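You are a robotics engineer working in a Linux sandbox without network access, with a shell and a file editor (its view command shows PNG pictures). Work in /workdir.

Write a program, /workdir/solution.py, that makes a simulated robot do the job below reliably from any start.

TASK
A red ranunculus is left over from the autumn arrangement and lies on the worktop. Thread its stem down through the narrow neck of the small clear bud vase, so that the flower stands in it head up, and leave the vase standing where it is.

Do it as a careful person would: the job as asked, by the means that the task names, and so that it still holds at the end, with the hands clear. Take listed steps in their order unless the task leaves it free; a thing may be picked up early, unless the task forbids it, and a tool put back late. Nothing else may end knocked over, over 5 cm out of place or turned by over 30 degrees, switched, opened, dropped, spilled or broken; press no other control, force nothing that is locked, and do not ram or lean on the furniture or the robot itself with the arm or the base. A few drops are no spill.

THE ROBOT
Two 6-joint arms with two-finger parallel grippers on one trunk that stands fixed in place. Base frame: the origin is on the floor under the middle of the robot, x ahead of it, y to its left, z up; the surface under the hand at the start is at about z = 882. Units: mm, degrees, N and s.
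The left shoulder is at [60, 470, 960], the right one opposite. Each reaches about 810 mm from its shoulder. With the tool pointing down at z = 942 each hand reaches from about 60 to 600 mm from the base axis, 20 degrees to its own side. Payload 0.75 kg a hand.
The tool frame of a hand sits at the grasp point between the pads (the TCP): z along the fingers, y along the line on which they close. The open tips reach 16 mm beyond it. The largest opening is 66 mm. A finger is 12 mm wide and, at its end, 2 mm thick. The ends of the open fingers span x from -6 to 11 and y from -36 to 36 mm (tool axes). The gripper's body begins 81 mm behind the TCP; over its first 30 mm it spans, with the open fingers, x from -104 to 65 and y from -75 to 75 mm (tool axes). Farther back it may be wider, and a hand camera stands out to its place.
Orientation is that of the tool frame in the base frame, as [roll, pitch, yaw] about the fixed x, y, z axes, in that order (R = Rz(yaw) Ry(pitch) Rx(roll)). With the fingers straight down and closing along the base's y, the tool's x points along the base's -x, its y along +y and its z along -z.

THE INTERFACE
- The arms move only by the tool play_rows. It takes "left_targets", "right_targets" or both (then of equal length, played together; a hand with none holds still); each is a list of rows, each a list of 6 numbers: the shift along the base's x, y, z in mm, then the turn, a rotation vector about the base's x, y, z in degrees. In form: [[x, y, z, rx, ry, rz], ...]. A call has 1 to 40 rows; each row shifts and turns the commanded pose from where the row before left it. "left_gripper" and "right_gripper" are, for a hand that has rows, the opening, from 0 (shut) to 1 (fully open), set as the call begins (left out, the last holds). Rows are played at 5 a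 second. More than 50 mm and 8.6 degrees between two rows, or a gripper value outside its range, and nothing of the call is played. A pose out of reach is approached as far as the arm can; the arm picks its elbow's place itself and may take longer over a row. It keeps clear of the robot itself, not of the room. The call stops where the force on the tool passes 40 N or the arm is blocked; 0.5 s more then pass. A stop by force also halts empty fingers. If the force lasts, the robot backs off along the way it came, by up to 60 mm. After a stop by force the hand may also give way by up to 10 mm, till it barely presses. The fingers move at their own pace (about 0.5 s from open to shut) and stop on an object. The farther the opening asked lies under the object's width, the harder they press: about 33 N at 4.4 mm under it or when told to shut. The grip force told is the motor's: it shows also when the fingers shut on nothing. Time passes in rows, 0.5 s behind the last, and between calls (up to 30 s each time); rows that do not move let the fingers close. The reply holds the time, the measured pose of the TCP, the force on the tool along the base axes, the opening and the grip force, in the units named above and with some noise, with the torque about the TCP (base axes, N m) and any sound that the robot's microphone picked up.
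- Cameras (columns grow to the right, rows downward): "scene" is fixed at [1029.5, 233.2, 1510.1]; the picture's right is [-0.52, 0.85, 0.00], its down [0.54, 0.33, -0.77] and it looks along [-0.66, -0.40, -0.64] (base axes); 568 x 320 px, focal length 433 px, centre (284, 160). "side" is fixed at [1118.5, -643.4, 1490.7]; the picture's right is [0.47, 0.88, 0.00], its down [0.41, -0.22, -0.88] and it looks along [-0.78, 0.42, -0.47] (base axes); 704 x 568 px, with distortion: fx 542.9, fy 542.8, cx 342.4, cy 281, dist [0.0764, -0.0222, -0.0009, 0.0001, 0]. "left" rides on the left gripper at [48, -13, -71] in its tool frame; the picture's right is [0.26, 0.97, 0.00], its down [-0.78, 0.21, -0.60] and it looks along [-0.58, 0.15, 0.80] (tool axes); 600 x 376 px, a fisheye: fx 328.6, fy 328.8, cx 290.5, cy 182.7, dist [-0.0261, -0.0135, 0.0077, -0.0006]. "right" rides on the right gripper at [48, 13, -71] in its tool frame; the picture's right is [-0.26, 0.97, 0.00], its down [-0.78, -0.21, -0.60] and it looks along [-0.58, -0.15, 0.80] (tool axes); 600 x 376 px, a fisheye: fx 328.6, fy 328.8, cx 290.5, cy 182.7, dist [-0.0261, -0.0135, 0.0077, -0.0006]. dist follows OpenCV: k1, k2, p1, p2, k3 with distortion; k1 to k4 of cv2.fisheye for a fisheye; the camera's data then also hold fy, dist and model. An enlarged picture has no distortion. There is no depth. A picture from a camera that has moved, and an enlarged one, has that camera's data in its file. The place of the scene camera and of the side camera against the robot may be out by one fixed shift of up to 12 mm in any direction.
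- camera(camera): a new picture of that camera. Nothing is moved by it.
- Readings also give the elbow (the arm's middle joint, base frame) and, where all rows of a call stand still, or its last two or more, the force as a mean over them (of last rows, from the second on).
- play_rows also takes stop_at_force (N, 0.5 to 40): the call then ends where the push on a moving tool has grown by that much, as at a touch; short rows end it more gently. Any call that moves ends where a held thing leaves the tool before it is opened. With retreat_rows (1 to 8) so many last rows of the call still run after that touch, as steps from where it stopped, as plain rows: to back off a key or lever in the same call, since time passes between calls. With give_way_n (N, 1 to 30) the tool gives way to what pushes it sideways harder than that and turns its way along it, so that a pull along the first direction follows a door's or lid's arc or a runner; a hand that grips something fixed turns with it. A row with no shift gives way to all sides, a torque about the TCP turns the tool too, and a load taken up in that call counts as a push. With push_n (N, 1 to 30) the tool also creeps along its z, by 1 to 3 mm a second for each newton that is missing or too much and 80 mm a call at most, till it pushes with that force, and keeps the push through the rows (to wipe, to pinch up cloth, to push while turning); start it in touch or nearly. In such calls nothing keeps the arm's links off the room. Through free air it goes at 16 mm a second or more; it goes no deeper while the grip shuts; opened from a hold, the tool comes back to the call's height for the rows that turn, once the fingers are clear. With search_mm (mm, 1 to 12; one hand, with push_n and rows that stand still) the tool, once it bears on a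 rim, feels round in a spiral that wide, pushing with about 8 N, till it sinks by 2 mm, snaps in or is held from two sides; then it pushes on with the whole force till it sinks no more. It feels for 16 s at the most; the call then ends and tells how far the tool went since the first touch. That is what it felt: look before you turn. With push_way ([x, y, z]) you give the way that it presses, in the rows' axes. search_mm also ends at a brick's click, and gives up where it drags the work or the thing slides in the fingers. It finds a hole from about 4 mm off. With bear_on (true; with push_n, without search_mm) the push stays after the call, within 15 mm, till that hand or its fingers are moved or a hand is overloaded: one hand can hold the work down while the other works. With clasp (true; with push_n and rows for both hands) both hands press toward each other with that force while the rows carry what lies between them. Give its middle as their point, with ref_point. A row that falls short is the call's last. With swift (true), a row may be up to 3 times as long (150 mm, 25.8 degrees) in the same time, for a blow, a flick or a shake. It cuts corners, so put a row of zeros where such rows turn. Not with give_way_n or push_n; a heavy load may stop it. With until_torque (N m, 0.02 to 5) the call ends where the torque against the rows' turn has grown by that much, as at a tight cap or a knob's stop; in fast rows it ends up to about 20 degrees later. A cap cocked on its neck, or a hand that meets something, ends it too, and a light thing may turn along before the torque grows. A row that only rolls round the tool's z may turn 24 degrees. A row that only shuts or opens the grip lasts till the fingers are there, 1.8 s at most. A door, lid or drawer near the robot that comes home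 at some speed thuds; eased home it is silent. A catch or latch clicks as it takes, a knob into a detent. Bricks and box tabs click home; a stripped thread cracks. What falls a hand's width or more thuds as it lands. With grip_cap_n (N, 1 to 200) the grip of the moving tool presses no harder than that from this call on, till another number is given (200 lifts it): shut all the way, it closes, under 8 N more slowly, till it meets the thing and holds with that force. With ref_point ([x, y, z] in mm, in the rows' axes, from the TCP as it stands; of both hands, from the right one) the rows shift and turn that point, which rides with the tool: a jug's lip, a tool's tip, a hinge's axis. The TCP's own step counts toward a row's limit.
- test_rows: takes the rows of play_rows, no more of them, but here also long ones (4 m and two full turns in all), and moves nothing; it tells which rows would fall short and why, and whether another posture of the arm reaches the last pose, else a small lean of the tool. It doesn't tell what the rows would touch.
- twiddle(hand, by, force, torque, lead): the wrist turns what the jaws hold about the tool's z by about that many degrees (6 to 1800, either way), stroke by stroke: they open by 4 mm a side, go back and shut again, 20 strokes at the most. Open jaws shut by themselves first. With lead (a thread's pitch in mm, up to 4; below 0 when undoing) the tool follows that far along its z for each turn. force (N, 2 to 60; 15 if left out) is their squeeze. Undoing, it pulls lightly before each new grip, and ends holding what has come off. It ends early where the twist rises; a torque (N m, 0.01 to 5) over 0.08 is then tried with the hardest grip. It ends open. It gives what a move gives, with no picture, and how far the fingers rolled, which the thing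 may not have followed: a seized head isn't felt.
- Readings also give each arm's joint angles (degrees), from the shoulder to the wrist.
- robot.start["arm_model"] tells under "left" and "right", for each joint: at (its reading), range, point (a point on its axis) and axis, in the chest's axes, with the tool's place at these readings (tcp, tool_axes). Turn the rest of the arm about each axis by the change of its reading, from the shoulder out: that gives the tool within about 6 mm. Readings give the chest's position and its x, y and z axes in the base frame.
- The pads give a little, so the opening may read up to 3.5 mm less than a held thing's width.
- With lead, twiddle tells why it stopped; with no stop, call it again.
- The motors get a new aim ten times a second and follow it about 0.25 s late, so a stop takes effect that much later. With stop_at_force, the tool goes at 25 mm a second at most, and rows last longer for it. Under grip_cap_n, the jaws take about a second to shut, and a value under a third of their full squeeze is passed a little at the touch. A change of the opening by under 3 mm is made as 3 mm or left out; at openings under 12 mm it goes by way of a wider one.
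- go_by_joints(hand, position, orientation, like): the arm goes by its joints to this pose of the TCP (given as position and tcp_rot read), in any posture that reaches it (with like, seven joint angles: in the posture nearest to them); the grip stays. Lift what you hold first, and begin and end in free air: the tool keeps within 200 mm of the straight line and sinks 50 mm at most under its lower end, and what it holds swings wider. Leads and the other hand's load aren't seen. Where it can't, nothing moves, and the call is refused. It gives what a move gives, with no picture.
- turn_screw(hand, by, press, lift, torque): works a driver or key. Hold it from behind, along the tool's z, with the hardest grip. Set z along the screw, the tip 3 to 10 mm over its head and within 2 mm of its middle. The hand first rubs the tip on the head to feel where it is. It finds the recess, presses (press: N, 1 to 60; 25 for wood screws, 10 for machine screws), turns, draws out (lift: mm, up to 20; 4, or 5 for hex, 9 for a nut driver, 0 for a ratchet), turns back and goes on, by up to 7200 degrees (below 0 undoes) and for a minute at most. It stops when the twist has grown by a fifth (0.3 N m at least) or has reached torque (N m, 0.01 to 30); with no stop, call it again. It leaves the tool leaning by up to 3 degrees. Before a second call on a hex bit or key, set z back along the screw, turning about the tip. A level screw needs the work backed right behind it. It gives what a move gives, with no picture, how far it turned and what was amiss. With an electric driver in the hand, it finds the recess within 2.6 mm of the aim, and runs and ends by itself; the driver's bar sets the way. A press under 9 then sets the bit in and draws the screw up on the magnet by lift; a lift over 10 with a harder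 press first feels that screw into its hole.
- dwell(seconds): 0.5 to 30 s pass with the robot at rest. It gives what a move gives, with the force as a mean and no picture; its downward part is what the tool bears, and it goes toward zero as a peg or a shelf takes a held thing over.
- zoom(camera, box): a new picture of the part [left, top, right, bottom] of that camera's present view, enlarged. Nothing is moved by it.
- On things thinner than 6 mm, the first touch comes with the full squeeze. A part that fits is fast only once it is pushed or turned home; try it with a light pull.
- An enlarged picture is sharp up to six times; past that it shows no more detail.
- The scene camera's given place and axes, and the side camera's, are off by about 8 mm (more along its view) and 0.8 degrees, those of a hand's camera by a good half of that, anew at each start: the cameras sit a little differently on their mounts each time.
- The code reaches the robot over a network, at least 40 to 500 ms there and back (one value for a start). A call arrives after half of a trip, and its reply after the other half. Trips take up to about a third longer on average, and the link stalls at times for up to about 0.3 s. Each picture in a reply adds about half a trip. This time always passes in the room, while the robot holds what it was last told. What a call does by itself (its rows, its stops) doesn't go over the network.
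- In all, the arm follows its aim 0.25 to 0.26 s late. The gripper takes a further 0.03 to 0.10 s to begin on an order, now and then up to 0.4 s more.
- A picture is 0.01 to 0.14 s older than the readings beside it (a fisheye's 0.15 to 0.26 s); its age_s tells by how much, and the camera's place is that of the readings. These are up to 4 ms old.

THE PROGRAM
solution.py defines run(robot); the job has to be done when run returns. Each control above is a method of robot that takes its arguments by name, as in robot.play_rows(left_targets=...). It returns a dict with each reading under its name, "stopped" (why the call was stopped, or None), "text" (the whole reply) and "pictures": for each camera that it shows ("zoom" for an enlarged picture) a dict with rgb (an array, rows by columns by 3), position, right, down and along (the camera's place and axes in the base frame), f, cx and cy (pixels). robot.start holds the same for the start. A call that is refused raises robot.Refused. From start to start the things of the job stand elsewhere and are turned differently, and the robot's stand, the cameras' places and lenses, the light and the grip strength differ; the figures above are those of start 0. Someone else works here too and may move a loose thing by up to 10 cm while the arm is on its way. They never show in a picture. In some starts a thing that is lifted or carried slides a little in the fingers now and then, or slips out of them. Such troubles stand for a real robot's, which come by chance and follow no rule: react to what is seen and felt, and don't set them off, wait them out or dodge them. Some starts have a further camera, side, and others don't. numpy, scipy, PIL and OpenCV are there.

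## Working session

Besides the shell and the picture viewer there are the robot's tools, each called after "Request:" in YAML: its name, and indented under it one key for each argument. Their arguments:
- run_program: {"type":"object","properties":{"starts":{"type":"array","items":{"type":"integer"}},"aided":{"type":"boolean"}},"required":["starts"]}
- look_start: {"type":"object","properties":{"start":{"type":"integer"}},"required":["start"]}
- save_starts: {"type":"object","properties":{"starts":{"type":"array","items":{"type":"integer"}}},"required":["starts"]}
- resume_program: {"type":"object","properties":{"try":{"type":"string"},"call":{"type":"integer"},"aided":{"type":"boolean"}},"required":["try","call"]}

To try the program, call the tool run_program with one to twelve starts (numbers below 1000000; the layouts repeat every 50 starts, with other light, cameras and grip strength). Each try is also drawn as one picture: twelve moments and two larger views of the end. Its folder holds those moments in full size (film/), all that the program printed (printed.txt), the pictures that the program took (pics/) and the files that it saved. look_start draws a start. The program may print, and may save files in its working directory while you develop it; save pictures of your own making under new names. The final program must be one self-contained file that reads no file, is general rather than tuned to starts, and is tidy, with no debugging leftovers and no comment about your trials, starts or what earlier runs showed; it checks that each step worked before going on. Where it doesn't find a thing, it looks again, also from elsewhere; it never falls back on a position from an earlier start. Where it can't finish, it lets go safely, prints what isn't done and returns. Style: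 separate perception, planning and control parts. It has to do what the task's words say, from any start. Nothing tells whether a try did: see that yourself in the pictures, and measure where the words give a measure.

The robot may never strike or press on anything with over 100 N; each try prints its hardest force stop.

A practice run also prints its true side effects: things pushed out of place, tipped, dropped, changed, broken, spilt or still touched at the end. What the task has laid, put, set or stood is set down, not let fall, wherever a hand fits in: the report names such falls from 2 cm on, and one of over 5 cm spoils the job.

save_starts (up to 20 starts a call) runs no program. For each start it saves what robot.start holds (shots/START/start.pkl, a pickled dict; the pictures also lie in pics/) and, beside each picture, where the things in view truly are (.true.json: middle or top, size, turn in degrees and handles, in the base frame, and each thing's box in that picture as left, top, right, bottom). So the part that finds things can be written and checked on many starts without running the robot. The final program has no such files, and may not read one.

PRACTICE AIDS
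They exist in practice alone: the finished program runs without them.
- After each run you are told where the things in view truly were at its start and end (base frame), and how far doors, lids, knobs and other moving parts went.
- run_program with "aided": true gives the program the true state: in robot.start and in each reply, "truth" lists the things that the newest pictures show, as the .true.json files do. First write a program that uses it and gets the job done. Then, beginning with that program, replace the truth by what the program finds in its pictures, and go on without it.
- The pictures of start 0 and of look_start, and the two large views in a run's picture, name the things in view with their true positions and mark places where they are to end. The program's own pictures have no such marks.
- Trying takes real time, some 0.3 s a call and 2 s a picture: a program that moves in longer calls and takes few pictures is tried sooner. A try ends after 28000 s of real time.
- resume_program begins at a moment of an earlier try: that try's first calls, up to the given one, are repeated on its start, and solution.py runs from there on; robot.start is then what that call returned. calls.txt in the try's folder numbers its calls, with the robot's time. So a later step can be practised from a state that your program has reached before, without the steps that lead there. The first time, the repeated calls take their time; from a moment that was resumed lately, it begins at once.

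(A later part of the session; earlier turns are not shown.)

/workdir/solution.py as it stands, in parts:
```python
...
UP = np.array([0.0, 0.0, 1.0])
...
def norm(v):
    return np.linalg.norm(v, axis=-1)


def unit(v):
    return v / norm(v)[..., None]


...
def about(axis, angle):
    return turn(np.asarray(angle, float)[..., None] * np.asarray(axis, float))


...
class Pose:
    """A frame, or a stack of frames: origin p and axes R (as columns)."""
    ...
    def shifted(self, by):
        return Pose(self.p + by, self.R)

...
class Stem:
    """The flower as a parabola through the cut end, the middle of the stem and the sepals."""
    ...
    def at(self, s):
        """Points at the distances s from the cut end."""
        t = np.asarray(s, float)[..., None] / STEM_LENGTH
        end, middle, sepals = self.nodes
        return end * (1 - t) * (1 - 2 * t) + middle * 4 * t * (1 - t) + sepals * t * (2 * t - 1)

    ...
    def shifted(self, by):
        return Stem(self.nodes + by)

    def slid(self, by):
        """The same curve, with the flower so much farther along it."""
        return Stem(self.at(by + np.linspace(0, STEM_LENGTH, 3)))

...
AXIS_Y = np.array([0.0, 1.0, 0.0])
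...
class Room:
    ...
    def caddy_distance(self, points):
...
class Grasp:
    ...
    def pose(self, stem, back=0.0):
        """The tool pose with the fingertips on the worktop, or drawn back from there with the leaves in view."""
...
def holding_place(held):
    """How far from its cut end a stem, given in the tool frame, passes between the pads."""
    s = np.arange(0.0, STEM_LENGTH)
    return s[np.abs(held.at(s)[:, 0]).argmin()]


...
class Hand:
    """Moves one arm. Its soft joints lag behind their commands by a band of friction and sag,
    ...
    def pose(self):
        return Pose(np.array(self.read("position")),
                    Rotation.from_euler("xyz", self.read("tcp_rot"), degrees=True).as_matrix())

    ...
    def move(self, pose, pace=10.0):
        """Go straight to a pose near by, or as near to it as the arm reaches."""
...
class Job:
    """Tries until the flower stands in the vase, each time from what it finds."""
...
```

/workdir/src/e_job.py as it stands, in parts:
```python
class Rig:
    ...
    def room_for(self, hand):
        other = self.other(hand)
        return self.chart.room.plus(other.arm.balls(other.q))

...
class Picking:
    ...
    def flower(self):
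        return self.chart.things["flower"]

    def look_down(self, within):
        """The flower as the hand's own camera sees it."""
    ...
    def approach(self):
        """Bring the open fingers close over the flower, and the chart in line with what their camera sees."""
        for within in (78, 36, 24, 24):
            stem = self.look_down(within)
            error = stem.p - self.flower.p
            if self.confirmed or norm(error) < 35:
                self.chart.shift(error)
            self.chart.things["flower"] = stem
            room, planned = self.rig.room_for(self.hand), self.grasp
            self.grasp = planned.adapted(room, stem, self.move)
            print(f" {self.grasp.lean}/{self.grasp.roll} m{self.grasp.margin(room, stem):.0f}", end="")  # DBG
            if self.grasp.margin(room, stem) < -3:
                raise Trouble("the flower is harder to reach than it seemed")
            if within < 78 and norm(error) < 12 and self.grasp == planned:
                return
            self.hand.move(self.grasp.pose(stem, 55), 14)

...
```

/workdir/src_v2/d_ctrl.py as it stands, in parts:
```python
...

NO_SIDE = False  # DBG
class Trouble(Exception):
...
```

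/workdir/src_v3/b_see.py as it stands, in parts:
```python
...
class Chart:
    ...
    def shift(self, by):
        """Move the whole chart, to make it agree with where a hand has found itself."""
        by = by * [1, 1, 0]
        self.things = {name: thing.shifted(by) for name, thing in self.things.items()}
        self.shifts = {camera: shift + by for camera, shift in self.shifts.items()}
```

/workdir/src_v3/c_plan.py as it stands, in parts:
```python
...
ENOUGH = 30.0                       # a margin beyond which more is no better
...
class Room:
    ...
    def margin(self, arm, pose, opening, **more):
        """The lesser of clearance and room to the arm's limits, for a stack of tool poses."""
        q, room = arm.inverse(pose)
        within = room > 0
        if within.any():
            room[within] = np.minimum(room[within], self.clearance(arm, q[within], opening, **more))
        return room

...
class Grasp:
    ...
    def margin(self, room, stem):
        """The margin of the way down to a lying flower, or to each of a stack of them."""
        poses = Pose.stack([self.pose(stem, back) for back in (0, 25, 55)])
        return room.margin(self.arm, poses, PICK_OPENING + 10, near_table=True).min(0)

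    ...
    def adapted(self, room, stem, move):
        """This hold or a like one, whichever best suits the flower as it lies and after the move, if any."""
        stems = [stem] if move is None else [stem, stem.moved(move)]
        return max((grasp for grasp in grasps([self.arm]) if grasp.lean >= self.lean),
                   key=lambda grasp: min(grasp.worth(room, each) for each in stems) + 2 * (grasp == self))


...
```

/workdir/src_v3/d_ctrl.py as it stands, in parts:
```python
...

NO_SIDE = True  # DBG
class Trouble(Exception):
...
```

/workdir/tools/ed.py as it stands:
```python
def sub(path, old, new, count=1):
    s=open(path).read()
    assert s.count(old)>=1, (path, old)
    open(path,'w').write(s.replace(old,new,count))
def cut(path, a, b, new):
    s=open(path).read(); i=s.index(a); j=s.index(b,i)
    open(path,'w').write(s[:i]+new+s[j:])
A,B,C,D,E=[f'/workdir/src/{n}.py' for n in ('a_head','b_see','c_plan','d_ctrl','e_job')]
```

```bash
cd /workdir && cat tools/build.sh && cat > src/x_fault.py <<'EOF'


FAULTS = @FAULTS@
_job_run = Job.run
def _faulty_run(self):
    robot = self.rig.hands["left"].machine.robot
    seed = int(abs(robot.start["pictures"]["scene"]["position"][0] * 10) + abs(robot.start["right_position"][1] * 10))
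    rng = np.random.default_rng(seed)
    fault = FAULTS[seed % len(FAULTS)]
    done = []
    print("plan FAULT", fault)
    def once(name):
        if name == fault and not done:
            done.append(1); print(f"\n*** fault {name}")
            return True
    def drop(hand):
        for g in (0.5, 0.0):
            robot.play_rows(**{f"{hand.name}_targets": [[0] * 6] * 4, f"{hand.name}_gripper": g})
    def away():
        a = rng.uniform(0, 6.28); v = rng.uniform(50, 100) * np.array([np.cos(a), np.sin(a), 0]); print(v.round()); return v
    def wrap(cls, name, before=None, after=None):
        f = getattr(cls, name)
        def g(s, *a, **k):
            if before: before(s, *a)
            r = f(s, *a, **k)
            if after: after(s, *a)
            return r
        setattr(cls, name, g)
    def slide(s):
        c = s.held.at(holding_place(s.held)); R = about(AXIS_Y, np.radians(rng.choice([-22, 22])))
        s.held = Stem((s.held.nodes - c) @ R.T + c).slid(rng.choice([-15, 10])); s.taken_at = holding_place(s.held)
    wrap(Threading, "present", before=lambda s: (once("slip_lift") and drop(s.hand), once("slide") and slide(s)),
         after=lambda s: once("slip_over") and drop(s.hand))
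    wrap(Threading, "go", after=lambda s, d, p: d > 10 and once("slip_feed") and drop(s.hand))
    follow = Hand.follow
    def follow2(s, path, pace):
        if s.shut and pace == 20 and once("slip_travel"):
            k = int(len(path) * rng.uniform(0.3, 0.8)); follow(s, path[:k], pace); drop(s); return follow(s, path[k:], pace)
        return follow(s, path, pace)
    Hand.follow = follow2
    def move_thing(chart, name):
        for _ in range(50):
            t = chart.things[name].shifted(away())
            room = chart.room
            if room.caddy_distance(t.p + 100 * UP) > 60 and all(norm((t.p - o.p)[:2]) > 110 for n, o in chart.things.items() if n != name):
                break
        v = t.p - chart.things[name].p; chart.things[name] = t
        return v
    wrap(Rig, "search", after=lambda s, w: (once("moved_flower") and move_thing(s.chart, "flower"), once("moved_vase") and move_thing(s.chart, "vase")))
    wrap(Picking, "take", before=lambda s: once("moved_flower_late") and move_thing(s.chart, "flower"))
    wrap(Threading, "plan", before=lambda s, *a: once("moved_vase_carry") and move_thing(s.chart, "vase"))
    def late(s):
        v = unit((s.hand.arm.shoulder - s.chart.vase) * [1, 1, 0]) * 70
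        s.chart.things["vase"] = s.chart.things["vase"].shifted(v)
        for k, f in list(s.gauge.fixes.items()): s.gauge.fixes[k] = Pose(f.p - v, f.R)
        s.hand.move(s.hand.pose.shifted(v))
    wrap(Threading, "feed", before=lambda s: once("moved_vase_late") and late(s))
    _job_run(self)
Job.run = _faulty_run
EOF
cat > tools/fault.sh <<'EOF'
#!/bin/bash
cd /workdir; tools/build.sh; sed "s/@FAULTS@/$1/" src/x_fault.py >> solution.py; python3 -m py_compile solution.py
EOF
chmod +x tools/fault.sh; tools/build.sh
```

```text
#!/bin/bash
cd /workdir; cat src/a_head.py src/b_see.py src/c_plan.py src/d_ctrl.py src/e_job.py > solution.py
[ "$1" = final ] && sed -i '/# DBG$/d' solution.py
python -m py_compile solution.py && wc -l solution.py
1892 solution.py
```

Request:
run_program:
  starts: [66,15022,16023,17024]

```text
start 66: the program ran to its end; ended at 454 s after 220 calls; force stops 0; side effects: none; picture: runs/033_start66/film.png
truly, at the start (base frame, mm): ranunculus middle [510.0, -31.0, 893.0], turned 115.0 degrees; bud vase top [573.0, 116.0, 892.0], turned 93.0 degrees; food waste caddy handle middle [436.0, 300.0, 1033.0], turned to -94.0 degrees (shut -94.0, open 94.0); food waste caddy lid middle [531.0, 300.0, 1075.0], turned to -0.0 degrees (shut 0.0, open 108.0); food waste caddy middle [530.0, 300.0, 974.0], turned 90.0 degrees; bud vase middle [573.0, 116.0, 955.0], turned 93.0 degrees
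truly, at the end (base frame, mm): ranunculus middle [567.0, 111.0, 998.0], turned -55.0 degrees; bud vase top [573.0, 116.0, 892.0], turned 93.0 degrees; food waste caddy handle middle [436.0, 300.0, 1033.0], turned to -94.0 degrees (shut -94.0, open 94.0); food waste caddy lid middle [531.0, 300.0, 1075.0], turned to -0.0 degrees (shut 0.0, open 108.0); food waste caddy middle [530.0, 300.0, 974.0], turned 90.0 degrees
truly, parts that move: food waste caddy handle turns from -94 (shut) to 94 (open) degrees: -94 at the start, -94 to -94 on the way, -94 at the end; food waste caddy lid turns from 0 (shut) to 108 (open) degrees: -0 at the start, -0 to -0 on the way, -0 at the end; leaf mist bottle trigger turns from 0 (shut) to 20 (open) degrees: -0 at the start, -0 to -0 on the way, -0 at the end
['plan right 0 -28 [-25.  25.   0.]', 'plan left 30 0 None', 'arting over: the cameras do not show stem and vase well enough.', 'The flower stands in the vase.']

start 15022: the program ran to its end; ended at 168 s after 78 calls; force stops 0; side effects: none; picture: runs/033_start15022/film.png
truly, at the start (base frame, mm): ranunculus middle [460.0, -81.0, 893.0], turned 115.0 degrees; bud vase top [483.0, 85.0, 892.0], turned -76.0 degrees; food waste caddy handle middle [386.0, 250.0, 1033.0], turned to -94.0 degrees (shut -94.0, open 94.0); food waste caddy lid middle [481.0, 250.0, 1075.0], turned to -0.0 degrees (shut 0.0, open 108.0); food waste caddy middle [480.0, 250.0, 974.0], turned 90.0 degrees; bud vase middle [483.0, 85.0, 955.0], turned -76.0 degrees
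truly, at the end (base frame, mm): ranunculus middle [488.0, 80.0, 998.0], turned 45.0 degrees; bud vase top [483.0, 85.0, 892.0], turned -76.0 degrees; food waste caddy handle middle [386.0, 250.0, 1033.0], turned to -94.0 degrees (shut -94.0, open 94.0); food waste caddy lid middle [481.0, 250.0, 1075.0], turned to -0.0 degrees (shut 0.0, open 108.0); food waste caddy middle [480.0, 250.0, 974.0], turned 90.0 degrees
truly, parts that move: food waste caddy handle turns from -94 (shut) to 94 (open) degrees: -94 at the start, -94 to -94 on the way, -94 at the end; food waste caddy lid turns from 0 (shut) to 108 (open) degrees: -0 at the start, -0 to -0 on the way, -0 at the end; leaf mist bottle trigger turns from 0 (shut) to 20 (open) degrees: -0 at the start, -0 to -0 on the way, -0 at the end
['plan right 0 0 None', 'The flower stands in the vase.']

start 16023: the program ran to its end; ended at 178 s after 116 calls; force stops 0; side effects: none; picture: runs/033_start16023/film.png
truly, at the start (base frame, mm): ranunculus middle [510.0, -31.0, 893.0], turned 115.0 degrees; bud vase top [549.0, 108.0, 892.0], turned 18.0 degrees; food waste caddy handle middle [436.0, 300.0, 1033.0], turned to -94.0 degrees (shut -94.0, open 94.0); food waste caddy lid middle [531.0, 300.0, 1075.0], turned to -0.0 degrees (shut 0.0, open 108.0); food waste caddy middle [530.0, 300.0, 974.0], turned 90.0 degrees; bud vase middle [549.0, 108.0, 955.0], turned 18.0 degrees
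truly, at the end (base frame, mm): ranunculus middle [542.0, 103.0, 998.0], turned -69.0 degrees; bud vase top [549.0, 108.0, 892.0], turned 18.0 degrees; food waste caddy handle middle [436.0, 300.0, 1033.0], turned to -94.0 degrees (shut -94.0, open 94.0); food waste caddy lid middle [531.0, 300.0, 1075.0], turned to -0.0 degrees (shut 0.0, open 108.0); food waste caddy middle [530.0, 300.0, 974.0], turned 90.0 degrees
truly, parts that move: food waste caddy handle turns from -94 (shut) to 94 (open) degrees: -94 at the start, -94 to -94 on the way, -94 at the end; food waste caddy lid turns from 0 (shut) to 108 (open) degrees: -0 at the start, -0 to -0 on the way, -0 at the end; leaf mist bottle trigger turns from 0 (shut) to 20 (open) degrees: -0 at the start, -0 to -0 on the way, -0 at the end
['plan right 0 -28 [-25.  25.   0.]', 'plan left 30 0 None', 'The flower stands in the vase.']

start 17024: the program ran to its end; ended at 127 s after 81 calls; force stops 0; side effects: none; picture: runs/033_start17024/film.png
truly, at the start (base frame, mm): ranunculus middle [460.0, 19.0, 893.0], turned 115.0 degrees; bud vase top [391.0, 166.0, 892.0], turned -168.0 degrees; food waste caddy handle middle [386.0, 350.0, 1033.0], turned to -94.0 degrees (shut -94.0, open 94.0); food waste caddy lid middle [481.0, 350.0, 1075.0], turned to -0.0 degrees (shut 0.0, open 108.0); bud vase middle [391.0, 166.0, 955.0], turned -168.0 degrees; food waste caddy middle [480.0, 350.0, 974.0], turned 90.0 degrees; hob rear zone key middle [802.0, -480.0, 883.0], slid to -0.0 (shut 0.0, open 2.0); hob front zone key middle [802.0, -438.0, 883.0], slid to -0.0 (shut 0.0, open 2.0); hob large zone key middle [802.0, -522.0, 883.0], slid to -0.0 (shut 0.0, open 2.0); woody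 acacia branch middle [764.0, -675.0, 890.0], turned -5.0 degrees; hob minus key middle [802.0, -382.0, 883.0], slid to -0.0 (shut 0.0, open 2.0)
truly, at the end (base frame, mm): ranunculus middle [397.0, 162.0, 998.0], turned 54.0 degrees; bud vase top [391.0, 166.0, 892.0], turned -168.0 degrees; food waste caddy handle middle [386.0, 350.0, 1033.0], turned to -94.0 degrees (shut -94.0, open 94.0); food waste caddy lid middle [481.0, 350.0, 1075.0], turned to -0.0 degrees (shut 0.0, open 108.0); food waste caddy middle [480.0, 350.0, 974.0], turned 90.0 degrees; bud vase middle [391.0, 166.0, 955.0], turned -168.0 degrees
truly, parts that move: food waste caddy handle turns from -94 (shut) to 94 (open) degrees: -94 at the start, -94 to -94 on the way, -94 at the end; food waste caddy lid turns from 0 (shut) to 108 (open) degrees: -0 at the start, -0 to -0 on the way, -0 at the end; hob rear zone key slides from 0 (shut) to 2 (open) mm: -0 at the start, -0 to -0 on the way, -0 at the end; hob front zone key slides from 0 (shut) to 2 (open) mm: -0 at the start, -0 to -0 on the way, -0 at the end; hob large zone key slides from 0 (shut) to 2 (open) mm: -0 at the start, -0 to -0 on the way, -0 at the end; hob minus key slides from 0 (shut) to 2 (open) mm: -0 at the start, -0 to -0 on the way, -0 at the end; leaf mist bottle trigger turns from 0 (shut) to 20 (open) degrees: -0 at the start, -0 to -0 on the way, -0 at the end
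['plan left 10 0 None', 'The flower stands in the vase.']
```

```bash
cd /workdir && cat runs/033_start66/log.txt | cut -c1-330; cat runs/033_start16023/log.txt | cut -c1-250 | tail -14
```

```text
 V?0.31>0.28/0.07 V?0.27>0.22/0.30 V?0.27>0.23/0.21 C0.55[532 317]
 scene F0.77 V?0.36>0.80/0.75 V0.80[576 128] C0.17[533 317]
plan right 0 -28 [-25.  25.   0.]
 scene F0.82 V?0.29>0.26/0.25 V?0.28>0.23/0.20 V?0.26>0.23/0.14 C0.28[530 321]
  under 0.81 [  2.3 -11.2] [ 2.6 10. ] 0/-28 m50  under 0.92 [-2.7 -0. ] [ 2.6 14.9] 0/-28 m50 feel [14.7 10.8  7.8  3.4  0.2  0.3  0.1] F13  under 0.91 [ 0.1 -2. ] [ 2.6 13. ] along -1.0 across -4.2 sag 0.2
 pads 161 width 2.9 feel [11.9  7.3  2.5 -0.9 -3.7 -3.5 -3.6] F12 V?0.30>0.24/0.44 V?0.27>0.23/0.27 V?0.26>0.21/0.34 C0.56[532 318]
 scene F0.73 V?0.36>0.79/0.75 V0.79[576 128] C0.13[ 326 -237]
plan left 30 0 None
 V?0.33>0.26/0.16 V?0.33>0.26/0.16 V?0.30>0.28/0.09 C0.23[666 512]
  under 0.71 [7.5 6. ] [ 2.5 10.8] 30/0 m31  under 0.74 [-1.3  6.5] [ 2.5 12.2] 30/0 m40 feel [13.7  9.7  6.8  2.5  1.2  1.3] F3  under 0.65 [-3.   3.4] [ 2.5 12.2] along 6.8 across 0.5 sag 1.3
 feel [-0.1  0.  -0.2] F9  under 0.63 [0.  0.3] [ 2.5 13.8] along 3.4 across 2.0 sag 1.2
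 pads 151 width 2.9 V?0.29>0.29/0.61 V?0.28>0.29/-0.04 V?0.28>0.26/0.08 C0.30[534 318]
  threading [34. 49. 47. 36. 32.] [ 2.  7. 10. 15. 18.]
 pads 154 width 2.9 V?0.34>0.28/0.31 V?0.28>0.23/0.29 V?0.28>0.27/0.10 C0.22[530 312]
  scene 0.22 -0.03  right 0.64 0.80 78  right 0.66 0.75 82  right 0.62 0.77 78Starting over: the cameras do not show stem and vase well enough.
 pads 163 width 2.9 pads 154 width 2.9 V?0.33>0.31/0.34 V?0.31>0.28/0.07 V?0.29>0.25/0.30 C0.24[532 316]
  threading [34. 49. 47. 36. 32.] [ 2.  7. 10. 15. 18.]
 pads 151 width 2.9 V?0.30>0.31/0.33 V?0.30>0.28/0.10 V?0.30>0.32/0.34 C0.18[330 -28]
  scene 0.36 0.40 69  right 0.61 0.76 75  right 0.75 0.84 53 miss 0.8 spread 0.51 | shift [-19. -16.] depth -21 off 12.8 hold 102
  threading [35. 52. 55. 43. 33.] [10. 12. 15. 18. 18.]
  scene 0.66 0.58 68  right 0.67 0.83 None  right 0.58 0.73 70  right 0.65 0.70 55 miss 1.6 spread 0.16 | shift [1. 2.] depth -21 off 4.1 hold 97
  threading [45. 48. 50. 40. 32.] [10. 12. 15. 18. 18.]
  scene 0.60 0.58 62  right 0.74 0.82 57  right 0.59 0.75 67 miss 0.2 spread 0.16 | shift [-0.  2.] depth -14 off 3.7 hold 99
  threading [37. 53. 51. 43. 38.] [12. 15. 18. 20. 20.]
  scene 0.46 0.55 76  right 0.65 0.80 75  right 0.62 0.83 None  right 0.58 0.73 80 miss 0.6 spread 0.14 | shift [ 1. -6.] depth -9 off 3.1 hold 94
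  threading [45. 49. 45. 37. 32.] [10. 12. 15. 18. 18.]
  scene 0.34 0.55 77  right 0.63 0.75 81  right 0.51 0.65 None  right 0.54 0.62 83  right 0.59 0.55 46 miss 0.9 spread 0.17 | shift [-0.  2.] depth -1 off 5.4 hold 92
  threading [50. 51. 49. 41. 35.] [10. 15. 18. 20. 20.]
  scene 0.60 0.58 71  right 0.73 0.81 64  right 0.57 0.67 79 miss 0.8 spread 0.16 | shift [-0. -0.] depth -7 off 2.5 hold 90
  threading [40. 53. 46. 40. 35.] [12. 15. 18. 20. 20.]
  scene 0.40 0.33 71  right 0.66 0.68 76  right 0.60 0.60 75 miss 0.4 spread 0.16 | shift [1. 1.] depth 16 off 1.8 hold 91
  scene 0.63 0.41 69  right 0.52 0.32 57 miss 0.1 spread 0.00 | shift [ 0. -0.] depth 42 off 0.9 hold 91
  scene 0.67 0.55 78  right 0.43 0.16 34 miss 0.1 spread 0.00 | shift [ 1. -0.] depth 58 off 2.1 hold 91
 open 66.0 out [-20.  -6.   0.]  scene 0.57 0.20  right 0.41 0.16 strays [1.3 1.2]
  scene 0.67 0.38 121  right 0.72 0.60 125  right 0.71 0.52 107 miss 0.4 spread 0.67 | final end [-19.7  -5.1  22.6] off 2.8 head [1, 1, 1]
The flower stands in the vase.
  under 0.84 [8.9 1.3] [ 2.6 10. ] 30/15 m34  under 0.84 [-11.8   6.8] [ 2.5 12.3] 30/0 m43  under 0.76 [  9.2 -11.4] [2.6 8.9] 30/15 m34  under 0.81 [-8.9  5.1] [2.6 1.8] 30/0 m32 feel [15.5 12.5  7.8  3.6  1.3  0.9  0.8] F10  under 0.62 [-4.9 -2.9]
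 pads 183 width 2.9 V?0.29>0.21/0.09 V?0.28>0.27/0.14 V?0.24>0.18/0.29 C0.42[539 324]
  threading [38. 58. 40. 35. 32.] [ 5.  7. 10. 12. 12.]
 pads 171 width 2.9 V?0.36>0.80/0.88 V0.80[553 124] C0.18[ 362 -152]
  scene 0.65 0.75 93  right 0.59 0.69 89 miss 0.2 spread 0.27 | shift [-17. -20.] depth -11 off 5.0 hold 109
  threading [49. 61. 55. 49. 43.] [10. 12. 15. 18. 18.]
  scene 0.63 0.78 75  right 0.69 0.77 75 miss 0.1 spread 0.27 | shift [1. 1.] depth -13 off 1.8 hold 108
  threading [62. 63. 54. 49. 44.] [ 7. 12. 15. 18. 18.]
  scene 0.58 0.58 77  right 0.69 0.67 78 miss 0.1 spread 0.27 | shift [ 1. -2.] depth 16 off 1.8 hold 108
  scene 0.61 0.61 78  right 0.78 0.70 79 miss 0.1 spread 0.27 | shift [0. 1.] depth 41 off 0.6 hold 108
  scene 0.57 0.64 78  right 0.80 0.70 80 miss 0.2 spread 0.27 | shift [ 0. -0.] depth 58 off 0.5 hold 108
 open 66.0 out [-18.  -4.  -1.]  scene 0.58 0.44  right 0.71 0.39 strays [0.5 0.4]
  scene 0.68 0.56 126  right 0.71 0.39 115 miss 0.2 spread 0.27 | final end [-18.4  -9.2  24.5] off 4.1 head [1, 1]
The flower stands in the vase.
```

View /workdir/runs/033_start66/film.png

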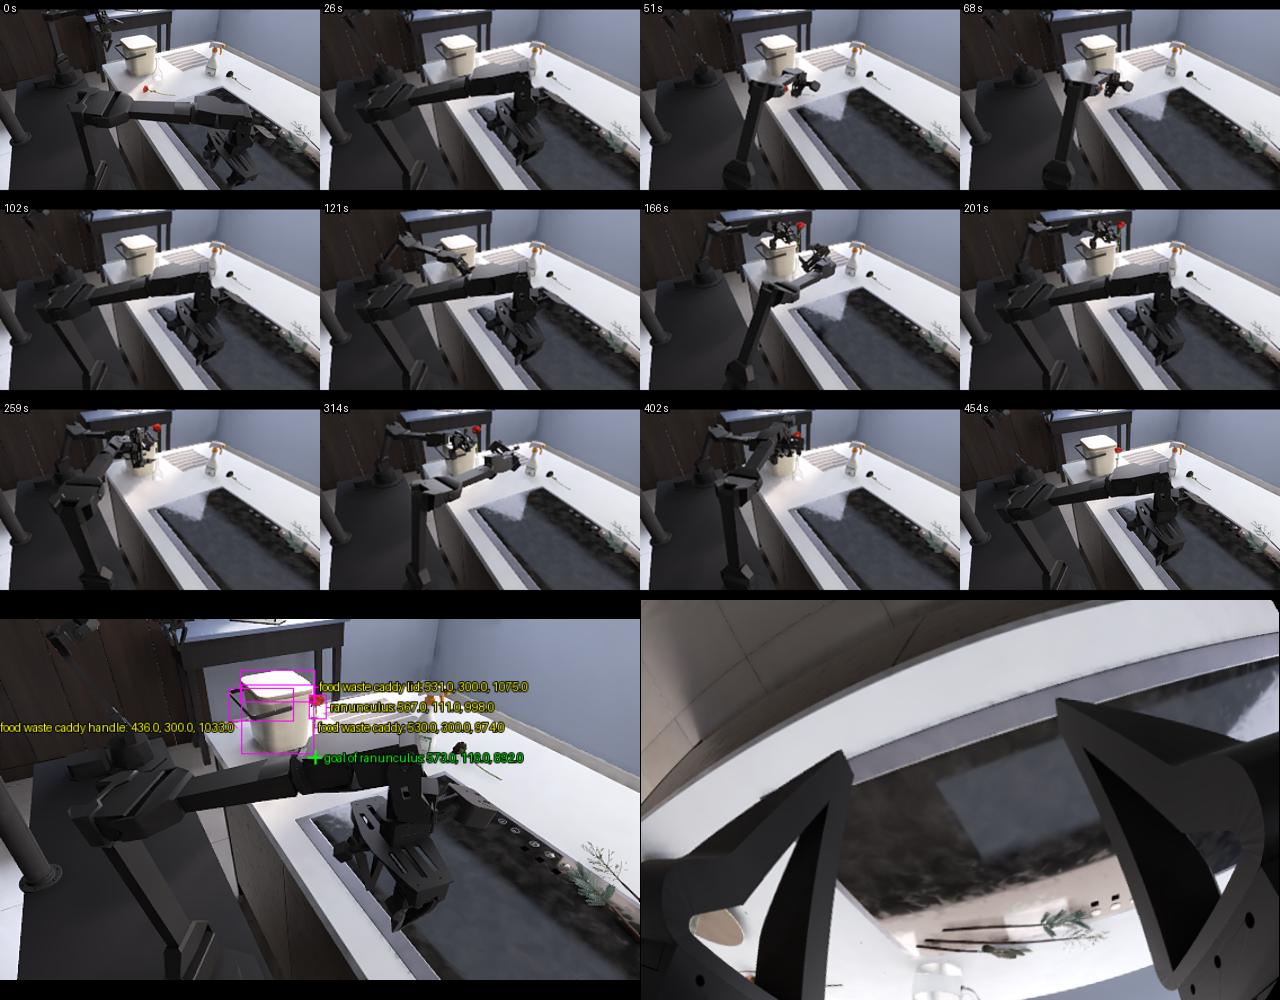

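```bash
cd /workdir && python3 - <<'EOF'
import sys; sys.path.insert(0,'tools')
from ed import *
cut(E,'        for within in (78, 36, 24, 24):','            print(f" {self.grasp.lean}','''        for count, within in enumerate((78, 36, 24, 24)):
            stem = self.look_down(within)
            error = stem.p - self.flower.p
            if self.confirmed or norm(error) < 35:
                self.chart.shift(error)
            self.chart.things["flower"] = stem
            room, planned = self.rig.room_for(self.hand), self.grasp
            if not count or planned.margin(room, stem) < ENOUGH / 2:
                self.grasp = planned.adapted(room, stem, self.move)
''')
sub(E,'if within < 78 and norm(error) < 12','if count and norm(error) < 12')
sub(D,'NO_SIDE = True','NO_SIDE = False')
EOF
tools/fault.sh '["slip_lift","slip_travel","slip_over","slip_feed","slide"]'
```

```text
1893 solution.py
```

Request:
run_program:
  starts: [201,202,204,205,207,208,210,211,213,215,218,219]

```text
start 201: the program ran to its end; ended at 289 s after 177 calls; force stops 0; side effects: none; picture: runs/034_start201/film.png
truly, at the start (base frame, mm): ranunculus middle [460.0, -31.0, 893.0], turned 115.0 degrees; bud vase top [468.0, 131.0, 892.0], turned 12.0 degrees; food waste caddy handle middle [386.0, 300.0, 1033.0], turned to -94.0 degrees (shut -94.0, open 94.0); food waste caddy lid middle [481.0, 300.0, 1075.0], turned to -0.0 degrees (shut 0.0, open 108.0); bud vase middle [468.0, 131.0, 955.0], turned 12.0 degrees; food waste caddy middle [480.0, 300.0, 974.0], turned 90.0 degrees
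truly, at the end (base frame, mm): ranunculus middle [429.0, -3.0, 967.0], turned 19.0 degrees; bud vase top [468.0, 131.0, 892.0], turned 12.0 degrees; food waste caddy handle middle [386.0, 300.0, 1033.0], turned to -94.0 degrees (shut -94.0, open 94.0); food waste caddy lid middle [481.0, 300.0, 1075.0], turned to -0.0 degrees (shut 0.0, open 108.0); food waste caddy middle [480.0, 300.0, 974.0], turned 90.0 degrees
truly, parts that move: food waste caddy handle turns from -94 (shut) to 94 (open) degrees: -94 at the start, -94 to -94 on the way, -94 at the end; food waste caddy lid turns from 0 (shut) to 108 (open) degrees: -0 at the start, -0 to -0 on the way, -0 at the end; leaf mist bottle trigger turns from 0 (shut) to 20 (open) degrees: -0 at the start, -0 to -0 on the way, -0 at the end
['plan FAULT slip_over', 'plan right 0 -15 None', 'arting over: the cameras do not show stem and vase well enough.', 'arting over: the cameras do not show stem and vase well enough.', 'arting over: the cameras do not show stem and vase well enough.', 'tarting over: the right arm did not get there: stopped in row 5 (right hand): the held thing left the tool; th', 'tarting over: the flower is not in the fingers.', 'plan right 10 15 None', 'arting over: the flower is not where it was.', 'plan right 0 15 None', 'arting over: the flower is not where it was.', 'plan right 10 15 None', 'arting over: the flower is not where it was.', 'plan right 10 15 None', 'arting over: the flower is not where it was.', 'plan right 0 15 None', 'arting over: the flower is not where it was.', 'Not done: the flower does not show standing in the vase.']

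start 202: the program ran to its end; ended at 99 s after 61 calls; force stops 0; side effects: none; picture: runs/034_start202/film.png
truly, at the start (base frame, mm): ranunculus middle [460.0, 19.0, 893.0], turned 115.0 degrees; bud vase top [359.0, 161.0, 892.0], turned -154.0 degrees; food waste caddy handle middle [386.0, 350.0, 1033.0], turned to -94.0 degrees (shut -94.0, open 94.0); food waste caddy lid middle [481.0, 350.0, 1075.0], turned to -0.0 degrees (shut 0.0, open 108.0); bud vase middle [359.0, 161.0, 955.0], turned -154.0 degrees; food waste caddy middle [480.0, 350.0, 974.0], turned 90.0 degrees
truly, at the end (base frame, mm): ranunculus middle [361.0, 153.0, 998.0], turned -1.0 degrees; bud vase top [359.0, 161.0, 892.0], turned -154.0 degrees; food waste caddy handle middle [386.0, 350.0, 1033.0], turned to -94.0 degrees (shut -94.0, open 94.0); food waste caddy lid middle [481.0, 350.0, 1075.0], turned to -0.0 degrees (shut 0.0, open 108.0); food waste caddy middle [480.0, 350.0, 974.0], turned 90.0 degrees; bud vase middle [359.0, 161.0, 955.0], turned -154.0 degrees
truly, parts that move: food waste caddy handle turns from -94 (shut) to 94 (open) degrees: -94 at the start, -94 to -94 on the way, -94 at the end; food waste caddy lid turns from 0 (shut) to 108 (open) degrees: -0 at the start, -0 to -0 on the way, -0 at the end; leaf mist bottle trigger turns from 0 (shut) to 20 (open) degrees: -0 at the start, -0 to -0 on the way, -0 at the end
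['plan FAULT slide', 'plan left 18 0 None', 'The flower stands in the vase.']

start 204: the program ran to its end; ended at 131 s after 81 calls; force stops 0; side effects: none; picture: runs/034_start204/film.png
truly, at the start (base frame, mm): ranunculus middle [460.0, -81.0, 893.0], turned 115.0 degrees; bud vase top [511.0, 82.0, 892.0], turned -18.0 degrees; food waste caddy handle middle [386.0, 250.0, 1033.0], turned to -94.0 degrees (shut -94.0, open 94.0); food waste caddy lid middle [481.0, 250.0, 1075.0], turned to -0.0 degrees (shut 0.0, open 108.0); food waste caddy middle [480.0, 250.0, 974.0], turned 90.0 degrees; bud vase middle [511.0, 82.0, 955.0], turned -18.0 degrees
truly, at the end (base frame, mm): ranunculus middle [774.0, 42.0, 892.0], turned 92.0 degrees; bud vase top [511.0, 82.0, 892.0], turned -18.0 degrees; food waste caddy handle middle [386.0, 250.0, 1033.0], turned to -94.0 degrees (shut -94.0, open 94.0); food waste caddy lid middle [481.0, 250.0, 1075.0], turned to -0.0 degrees (shut 0.0, open 108.0); food waste caddy middle [480.0, 250.0, 974.0], turned 90.0 degrees
truly, parts that move: food waste caddy handle turns from -94 (shut) to 94 (open) degrees: -94 at the start, -94 to -94 on the way, -94 at the end; food waste caddy lid turns from 0 (shut) to 108 (open) degrees: -0 at the start, -0 to -0 on the way, -0 at the end; leaf mist bottle trigger turns from 0 (shut) to 20 (open) degrees: -0 at the start, -0 to -0 on the way, -0 at the end
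['plan FAULT slip_over', 'plan right 10 0 None', 'arting over: the cameras do not show stem and vase well enough.', 'Starting over: neither hand can take the flower where it lies.', 'Starting over: neither hand can take the flower where it lies.', 'Starting over: neither hand can take the flower where it lies.', 'Starting over: neither hand can take the flower where it lies.', 'Starting over: neither hand can take the flower where it lies.', 'Not done: the flower does not show standing in the vase.']

start 205: the program ran to its end; ended at 100 s after 57 calls; force stops 0; side effects: none; picture: runs/034_start205/film.png
truly, at the start (base frame, mm): ranunculus middle [460.0, -31.0, 893.0], turned 115.0 degrees; bud vase top [438.0, 122.0, 892.0], turned -59.0 degrees; food waste caddy handle middle [386.0, 300.0, 1033.0], turned to -94.0 degrees (shut -94.0, open 94.0); food waste caddy lid middle [481.0, 300.0, 1075.0], turned to -0.0 degrees (shut 0.0, open 108.0); food waste caddy middle [480.0, 300.0, 974.0], turned 90.0 degrees; bud vase middle [438.0, 122.0, 955.0], turned -59.0 degrees; woody acacia branch middle [764.0, -725.0, 890.0], turned -5.0 degrees
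truly, at the end (base frame, mm): ranunculus middle [473.0, 126.0, 967.0], turned 132.0 degrees; bud vase top [438.0, 123.0, 892.0], turned -58.0 degrees; food waste caddy handle middle [386.0, 300.0, 1033.0], turned to -94.0 degrees (shut -94.0, open 94.0); food waste caddy lid middle [481.0, 300.0, 1075.0], turned to -0.0 degrees (shut 0.0, open 108.0); food waste caddy middle [480.0, 300.0, 974.0], turned 90.0 degrees
truly, parts that move: food waste caddy handle turns from -94 (shut) to 94 (open) degrees: -94 at the start, -94 to -94 on the way, -94 at the end; food waste caddy lid turns from 0 (shut) to 108 (open) degrees: -0 at the start, -0 to -0 on the way, -0 at the end; leaf mist bottle trigger turns from 0 (shut) to 20 (open) degrees: -0 at the start, -0 to -0 on the way, -0 at the end
['plan FAULT slip_travel', 'plan right 0 -15 None', 'tarting over: the flower is not in the fingers.', 'Starting over: neither hand can take the flower where it lies.', 'Starting over: neither hand can take the flower where it lies.', 'Starting over: neither hand can take the flower where it lies.', 'Starting over: neither hand can take the flower where it lies.', 'Starting over: neither hand can take the flower where it lies.', 'Not done: the flower does not show standing in the vase.']

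start 207: the program ran to its end; ended at 210 s after 140 calls; force stops 0; side effects: none; picture: runs/034_start207/film.png
truly, at the start (base frame, mm): ranunculus middle [460.0, -31.0, 893.0], turned 115.0 degrees; bud vase top [481.0, 106.0, 892.0], turned -172.0 degrees; food waste caddy handle middle [386.0, 300.0, 1033.0], turned to -94.0 degrees (shut -94.0, open 94.0); food waste caddy lid middle [481.0, 300.0, 1075.0], turned to -0.0 degrees (shut 0.0, open 108.0); food waste caddy middle [480.0, 300.0, 974.0], turned 90.0 degrees; bud vase middle [481.0, 106.0, 955.0], turned -172.0 degrees
truly, at the end (base frame, mm): ranunculus middle [487.0, 103.0, 998.0], turned 64.0 degrees; bud vase top [481.0, 106.0, 892.0], turned -172.0 degrees; food waste caddy handle middle [386.0, 300.0, 1033.0], turned to -94.0 degrees (shut -94.0, open 94.0); food waste caddy lid middle [481.0, 300.0, 1075.0], turned to -0.0 degrees (shut 0.0, open 108.0); food waste caddy middle [480.0, 300.0, 974.0], turned 90.0 degrees
truly, parts that move: food waste caddy handle turns from -94 (shut) to 94 (open) degrees: -94 at the start, -94 to -94 on the way, -94 at the end; food waste caddy lid turns from 0 (shut) to 108 (open) degrees: -0 at the start, -0 to -0 on the way, -0 at the end; leaf mist bottle trigger turns from 0 (shut) to 20 (open) degrees: -0 at the start, -0 to -0 on the way, -0 at the end; hob plus key slides from 0 (shut) to 2 (open) mm: -0 at the start, -0 to -0 on the way, -0 at the end
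['plan FAULT slip_lift', 'plan right 0 -15 None', 'tarting over: the flower is not in the fingers.', 'plan right 0 -15 None', 'The flower stands in the vase.']

start 208: the program ran to its end; ended at 130 s after 84 calls; force stops 0; side effects: none; picture: runs/034_start208/film.png
truly, at the start (base frame, mm): ranunculus middle [460.0, -31.0, 893.0], turned 115.0 degrees; bud vase top [407.0, 114.0, 892.0], turned 34.0 degrees; food waste caddy handle middle [386.0, 300.0, 1033.0], turned to -94.0 degrees (shut -94.0, open 94.0); food waste caddy lid middle [481.0, 300.0, 1075.0], turned to -0.0 degrees (shut 0.0, open 108.0); bud vase middle [407.0, 114.0, 955.0], turned 34.0 degrees; food waste caddy middle [480.0, 300.0, 974.0], turned 90.0 degrees
truly, at the end (base frame, mm): ranunculus middle [366.0, 135.0, 998.0], turned -84.0 degrees; bud vase top [373.0, 136.0, 892.0], turned 7.0 degrees; food waste caddy handle middle [386.0, 300.0, 1033.0], turned to -94.0 degrees (shut -94.0, open 94.0); food waste caddy lid middle [481.0, 300.0, 1075.0], turned to -0.0 degrees (shut 0.0, open 108.0); food waste caddy middle [480.0, 300.0, 974.0], turned 90.0 degrees
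truly, parts that move: food waste caddy handle turns from -94 (shut) to 94 (open) degrees: -94 at the start, -94 to -94 on the way, -94 at the end; food waste caddy lid turns from 0 (shut) to 108 (open) degrees: -0 at the start, -0 to -0 on the way, -0 at the end; leaf mist bottle trigger turns from 0 (shut) to 20 (open) degrees: -0 at the start, -0 to -0 on the way, -0 at the end
['plan FAULT slip_feed', 'plan right 0 -15 None', 'The flower stands in the vase.']

start 210: the program ran to its end; ended at 152 s after 91 calls; force stops 0; side effects: none; picture: runs/034_start210/film.png
truly, at the start (base frame, mm): ranunculus middle [460.0, -31.0, 893.0], turned 115.0 degrees; bud vase top [429.0, 113.0, 892.0], turned -83.0 degrees; food waste caddy handle middle [386.0, 300.0, 1033.0], turned to -94.0 degrees (shut -94.0, open 94.0); bud vase middle [429.0, 113.0, 955.0], turned -83.0 degrees; food waste caddy lid middle [481.0, 300.0, 1075.0], turned to -0.0 degrees (shut 0.0, open 108.0); food waste caddy middle [480.0, 300.0, 974.0], turned 90.0 degrees
truly, at the end (base frame, mm): ranunculus middle [424.0, 107.0, 998.0], turned -52.0 degrees; bud vase top [429.0, 113.0, 892.0], turned -83.0 degrees; food waste caddy handle middle [386.0, 300.0, 1033.0], turned to -94.0 degrees (shut -94.0, open 94.0); food waste caddy lid middle [481.0, 300.0, 1075.0], turned to -0.0 degrees (shut 0.0, open 108.0); food waste caddy middle [480.0, 300.0, 974.0], turned 90.0 degrees
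truly, parts that move: food waste caddy handle turns from -94 (shut) to 94 (open) degrees: -94 at the start, -94 to -94 on the way, -94 at the end; food waste caddy lid turns from 0 (shut) to 108 (open) degrees: -0 at the start, -0 to -0 on the way, -0 at the end; leaf mist bottle trigger turns from 0 (shut) to 20 (open) degrees: -0 at the start, -0 to -0 on the way, -0 at the end; hob plus key slides from 0 (shut) to 2 (open) mm: -0 at the start, -0 to -0 on the way, -0 at the end
['plan FAULT slip_lift', 'plan right 0 -15 None', 'tarting over: the flower is not in the fingers.', 'plan right 0 -15 None', 'The flower stands in the vase.']

start 211: the program ran to its end; ended at 382 s after 211 calls; force stops 0; side effects: none; picture: runs/034_start211/film.png
truly, at the start (base frame, mm): ranunculus middle [510.0, 19.0, 893.0], turned 115.0 degrees; bud vase top [495.0, 166.0, 892.0], turned -16.0 degrees; food waste caddy handle middle [436.0, 350.0, 1033.0], turned to -94.0 degrees (shut -94.0, open 94.0); food waste caddy lid middle [531.0, 350.0, 1075.0], turned to -0.0 degrees (shut 0.0, open 108.0); food waste caddy middle [530.0, 350.0, 974.0], turned 90.0 degrees; bud vase middle [495.0, 166.0, 955.0], turned -16.0 degrees
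truly, at the end (base frame, mm): ranunculus middle [525.0, 144.0, 1073.0], turned 61.0 degrees; bud vase top [495.0, 166.0, 892.0], turned -16.0 degrees; food waste caddy handle middle [436.0, 350.0, 1033.0], turned to -94.0 degrees (shut -94.0, open 94.0); food waste caddy lid middle [531.0, 350.0, 1075.0], turned to -0.0 degrees (shut 0.0, open 108.0); food waste caddy middle [530.0, 350.0, 974.0], turned 90.0 degrees
truly, parts that move: food waste caddy handle turns from -94 (shut) to 94 (open) degrees: -94 at the start, -94 to -94 on the way, -94 at the end; food waste caddy lid turns from 0 (shut) to 108 (open) degrees: -0 at the start, -0 to -0 on the way, -0 at the end
['plan FAULT slip_feed', 'plan left 30 0 None', 'plan left 0 15 None', 'arting over: the flower is not where it was.', 'plan left 0 15 None', 'arting over: the flower is not where it was.', 'plan left 0 15 None', 'arting over: the flower is not where it was.', 'plan left 0 0 None', 'arting over: the flower is not where it was.', 'plan left 0 15 None', 'arting over: the flower is not where it was.', 'Not done: the flower does not show standing in the vase.']

start 213: the program ran to its end; ended at 177 s after 105 calls; force stops 0; side effects: none; picture: runs/034_start213/film.png
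truly, at the start (base frame, mm): ranunculus middle [460.0, -81.0, 893.0], turned 115.0 degrees; bud vase top [496.0, 56.0, 892.0], turned -10.0 degrees; food waste caddy handle middle [386.0, 250.0, 1033.0], turned to -94.0 degrees (shut -94.0, open 94.0); food waste caddy lid middle [481.0, 250.0, 1075.0], turned to -0.0 degrees (shut 0.0, open 108.0); food waste caddy middle [480.0, 250.0, 974.0], turned 90.0 degrees; bud vase middle [496.0, 56.0, 955.0], turned -10.0 degrees
truly, at the end (base frame, mm): ranunculus middle [496.0, 48.0, 998.0], turned -6.0 degrees; bud vase top [496.0, 56.0, 892.0], turned -10.0 degrees; food waste caddy handle middle [386.0, 250.0, 1033.0], turned to -94.0 degrees (shut -94.0, open 94.0); food waste caddy lid middle [481.0, 250.0, 1075.0], turned to -0.0 degrees (shut 0.0, open 108.0); food waste caddy middle [480.0, 250.0, 974.0], turned 90.0 degrees
truly, parts that move: food waste caddy handle turns from -94 (shut) to 94 (open) degrees: -94 at the start, -94 to -94 on the way, -94 at the end; food waste caddy lid turns from 0 (shut) to 108 (open) degrees: -0 at the start, -0 to -0 on the way, -0 at the end; leaf mist bottle trigger turns from 0 (shut) to 20 (open) degrees: -0 at the start, -0 to -0 on the way, -0 at the end
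['plan FAULT slip_lift', 'plan right 0 -15 None', 'tarting over: the flower is not in the fingers.', 'plan right 10 0 None', 'The flower stands in the vase.']

start 215: the program ran to its end; ended at 161 s after 117 calls; force stops 0; side effects: none; picture: runs/034_start215/film.png
truly, at the start (base frame, mm): ranunculus middle [460.0, 19.0, 893.0], turned 115.0 degrees; bud vase top [469.0, 158.0, 892.0], turned 79.0 degrees; food waste caddy handle middle [386.0, 350.0, 1033.0], turned to -94.0 degrees (shut -94.0, open 94.0); food waste caddy lid middle [481.0, 350.0, 1075.0], turned to -0.0 degrees (shut 0.0, open 108.0); bud vase middle [469.0, 158.0, 955.0], turned 79.0 degrees; food waste caddy middle [480.0, 350.0, 974.0], turned 90.0 degrees
truly, at the end (base frame, mm): ranunculus middle [451.0, 165.0, 998.0], turned -39.0 degrees; bud vase top [456.0, 171.0, 892.0], turned 53.0 degrees; food waste caddy handle middle [386.0, 350.0, 1033.0], turned to -94.0 degrees (shut -94.0, open 94.0); food waste caddy lid middle [481.0, 350.0, 1075.0], turned to -0.0 degrees (shut 0.0, open 108.0); food waste caddy middle [480.0, 350.0, 974.0], turned 90.0 degrees
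truly, parts that move: food waste caddy handle turns from -94 (shut) to 94 (open) degrees: -94 at the start, -94 to -94 on the way, -94 at the end; food waste caddy lid turns from 0 (shut) to 108 (open) degrees: -0 at the start, -0 to -0 on the way, -0 at the end; leaf mist bottle trigger turns from 0 (shut) to 20 (open) degrees: -0 at the start, -0 to -0 on the way, -0 at the end
['plan FAULT slip_feed', 'plan left 18 0 None', 'Starting over: the stem does not show inside the neck.', 'The flower stands in the vase.']

start 218: the program ran to its end; ended at 315 s after 164 calls; force stops 0; side effects: stem is still touched; picture: runs/034_start218/film.png
truly, at the start (base frame, mm): ranunculus middle [460.0, -31.0, 893.0], turned 115.0 degrees; bud vase top [512.0, 125.0, 892.0], turned -87.0 degrees; food waste caddy handle middle [386.0, 300.0, 1033.0], turned to -94.0 degrees (shut -94.0, open 94.0); food waste caddy lid middle [481.0, 300.0, 1075.0], turned to -0.0 degrees (shut 0.0, open 108.0); food waste caddy middle [480.0, 300.0, 974.0], turned 90.0 degrees; bud vase middle [512.0, 125.0, 955.0], turned -87.0 degrees
truly, at the end (base frame, mm): ranunculus middle [521.0, 103.0, 1162.0], turned 0.0 degrees; bud vase top [512.0, 125.0, 892.0], turned -87.0 degrees; food waste caddy lid middle [481.0, 300.0, 1075.0], turned to -0.0 degrees (shut 0.0, open 108.0); bud vase middle [512.0, 125.0, 955.0], turned -87.0 degrees; food waste caddy handle middle [386.0, 300.0, 1033.0], turned to -94.0 degrees (shut -94.0, open 94.0); food waste caddy middle [480.0, 300.0, 974.0], turned 90.0 degrees; leaf mist bottle trigger middle [880.0, -29.0, 1060.0], turned to -0.0 degrees (shut 0.0, open 20.0); leaf mist bottle middle [870.0, 0.0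, 992.0], turned 110.0 degrees
truly, parts that move: food waste caddy handle turns from -94 (shut) to 94 (open) degrees: -94 at the start, -94 to -94 on the way, -94 at the end; food waste caddy lid turns from 0 (shut) to 108 (open) degrees: -0 at the start, -0 to -0 on the way, -0 at the end; leaf mist bottle trigger turns from 0 (shut) to 20 (open) degrees: -0 at the start, -0 to -0 on the way, -0 at the end
['plan FAULT slide', 'plan left 25 0 None', 'arting over: the cameras do not show stem and vase well enough.', 'arting over: the cameras do not show stem and vase well enough.', 'arting over: the cameras do not show stem and vase well enough.', 'tarting over: no clear way for the left arm.', 'arting over: the cameras do not show stem and vase well enough.', 'arting over: the cameras do not show stem and vase well enough.', 'ould not get the hands clear: no clear way for the left arm.', 'ould not get the hands clear: no clear way for the left arm.', 'ould not get the hands clear: no clear way for the left arm.', 'Not done: the flower does not show standing in the vase.']

start 219: the program ran to its end; ended at 137 s after 81 calls; force stops 0; side effects: none; picture: runs/034_start219/film.png
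truly, at the start (base frame, mm): ranunculus middle [460.0, -31.0, 893.0], turned 115.0 degrees; bud vase top [419.0, 117.0, 892.0], turned 143.0 degrees; food waste caddy handle middle [386.0, 300.0, 1033.0], turned to -94.0 degrees (shut -94.0, open 94.0); bud vase middle [419.0, 117.0, 955.0], turned 143.0 degrees; food waste caddy lid middle [481.0, 300.0, 1075.0], turned to -0.0 degrees (shut 0.0, open 108.0); food waste caddy middle [480.0, 300.0, 974.0], turned 90.0 degrees
truly, at the end (base frame, mm): ranunculus middle [423.0, 111.0, 998.0], turned 32.0 degrees; bud vase top [419.0, 117.0, 892.0], turned 143.0 degrees; food waste caddy handle middle [386.0, 300.0, 1033.0], turned to -94.0 degrees (shut -94.0, open 94.0); food waste caddy lid middle [481.0, 300.0, 1075.0], turned to -0.0 degrees (shut 0.0, open 108.0); food waste caddy middle [480.0, 300.0, 974.0], turned 90.0 degrees
truly, parts that move: food waste caddy handle turns from -94 (shut) to 94 (open) degrees: -94 at the start, -94 to -94 on the way, -94 at the end; food waste caddy lid turns from 0 (shut) to 108 (open) degrees: -0 at the start, -0 to -0 on the way, -0 at the end; leaf mist bottle trigger turns from 0 (shut) to 20 (open) degrees: -0 at the start, -0 to -0 on the way, -0 at the end
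['plan FAULT slide', 'plan right 0 -15 None', 'The flower stands in the vase.']
```

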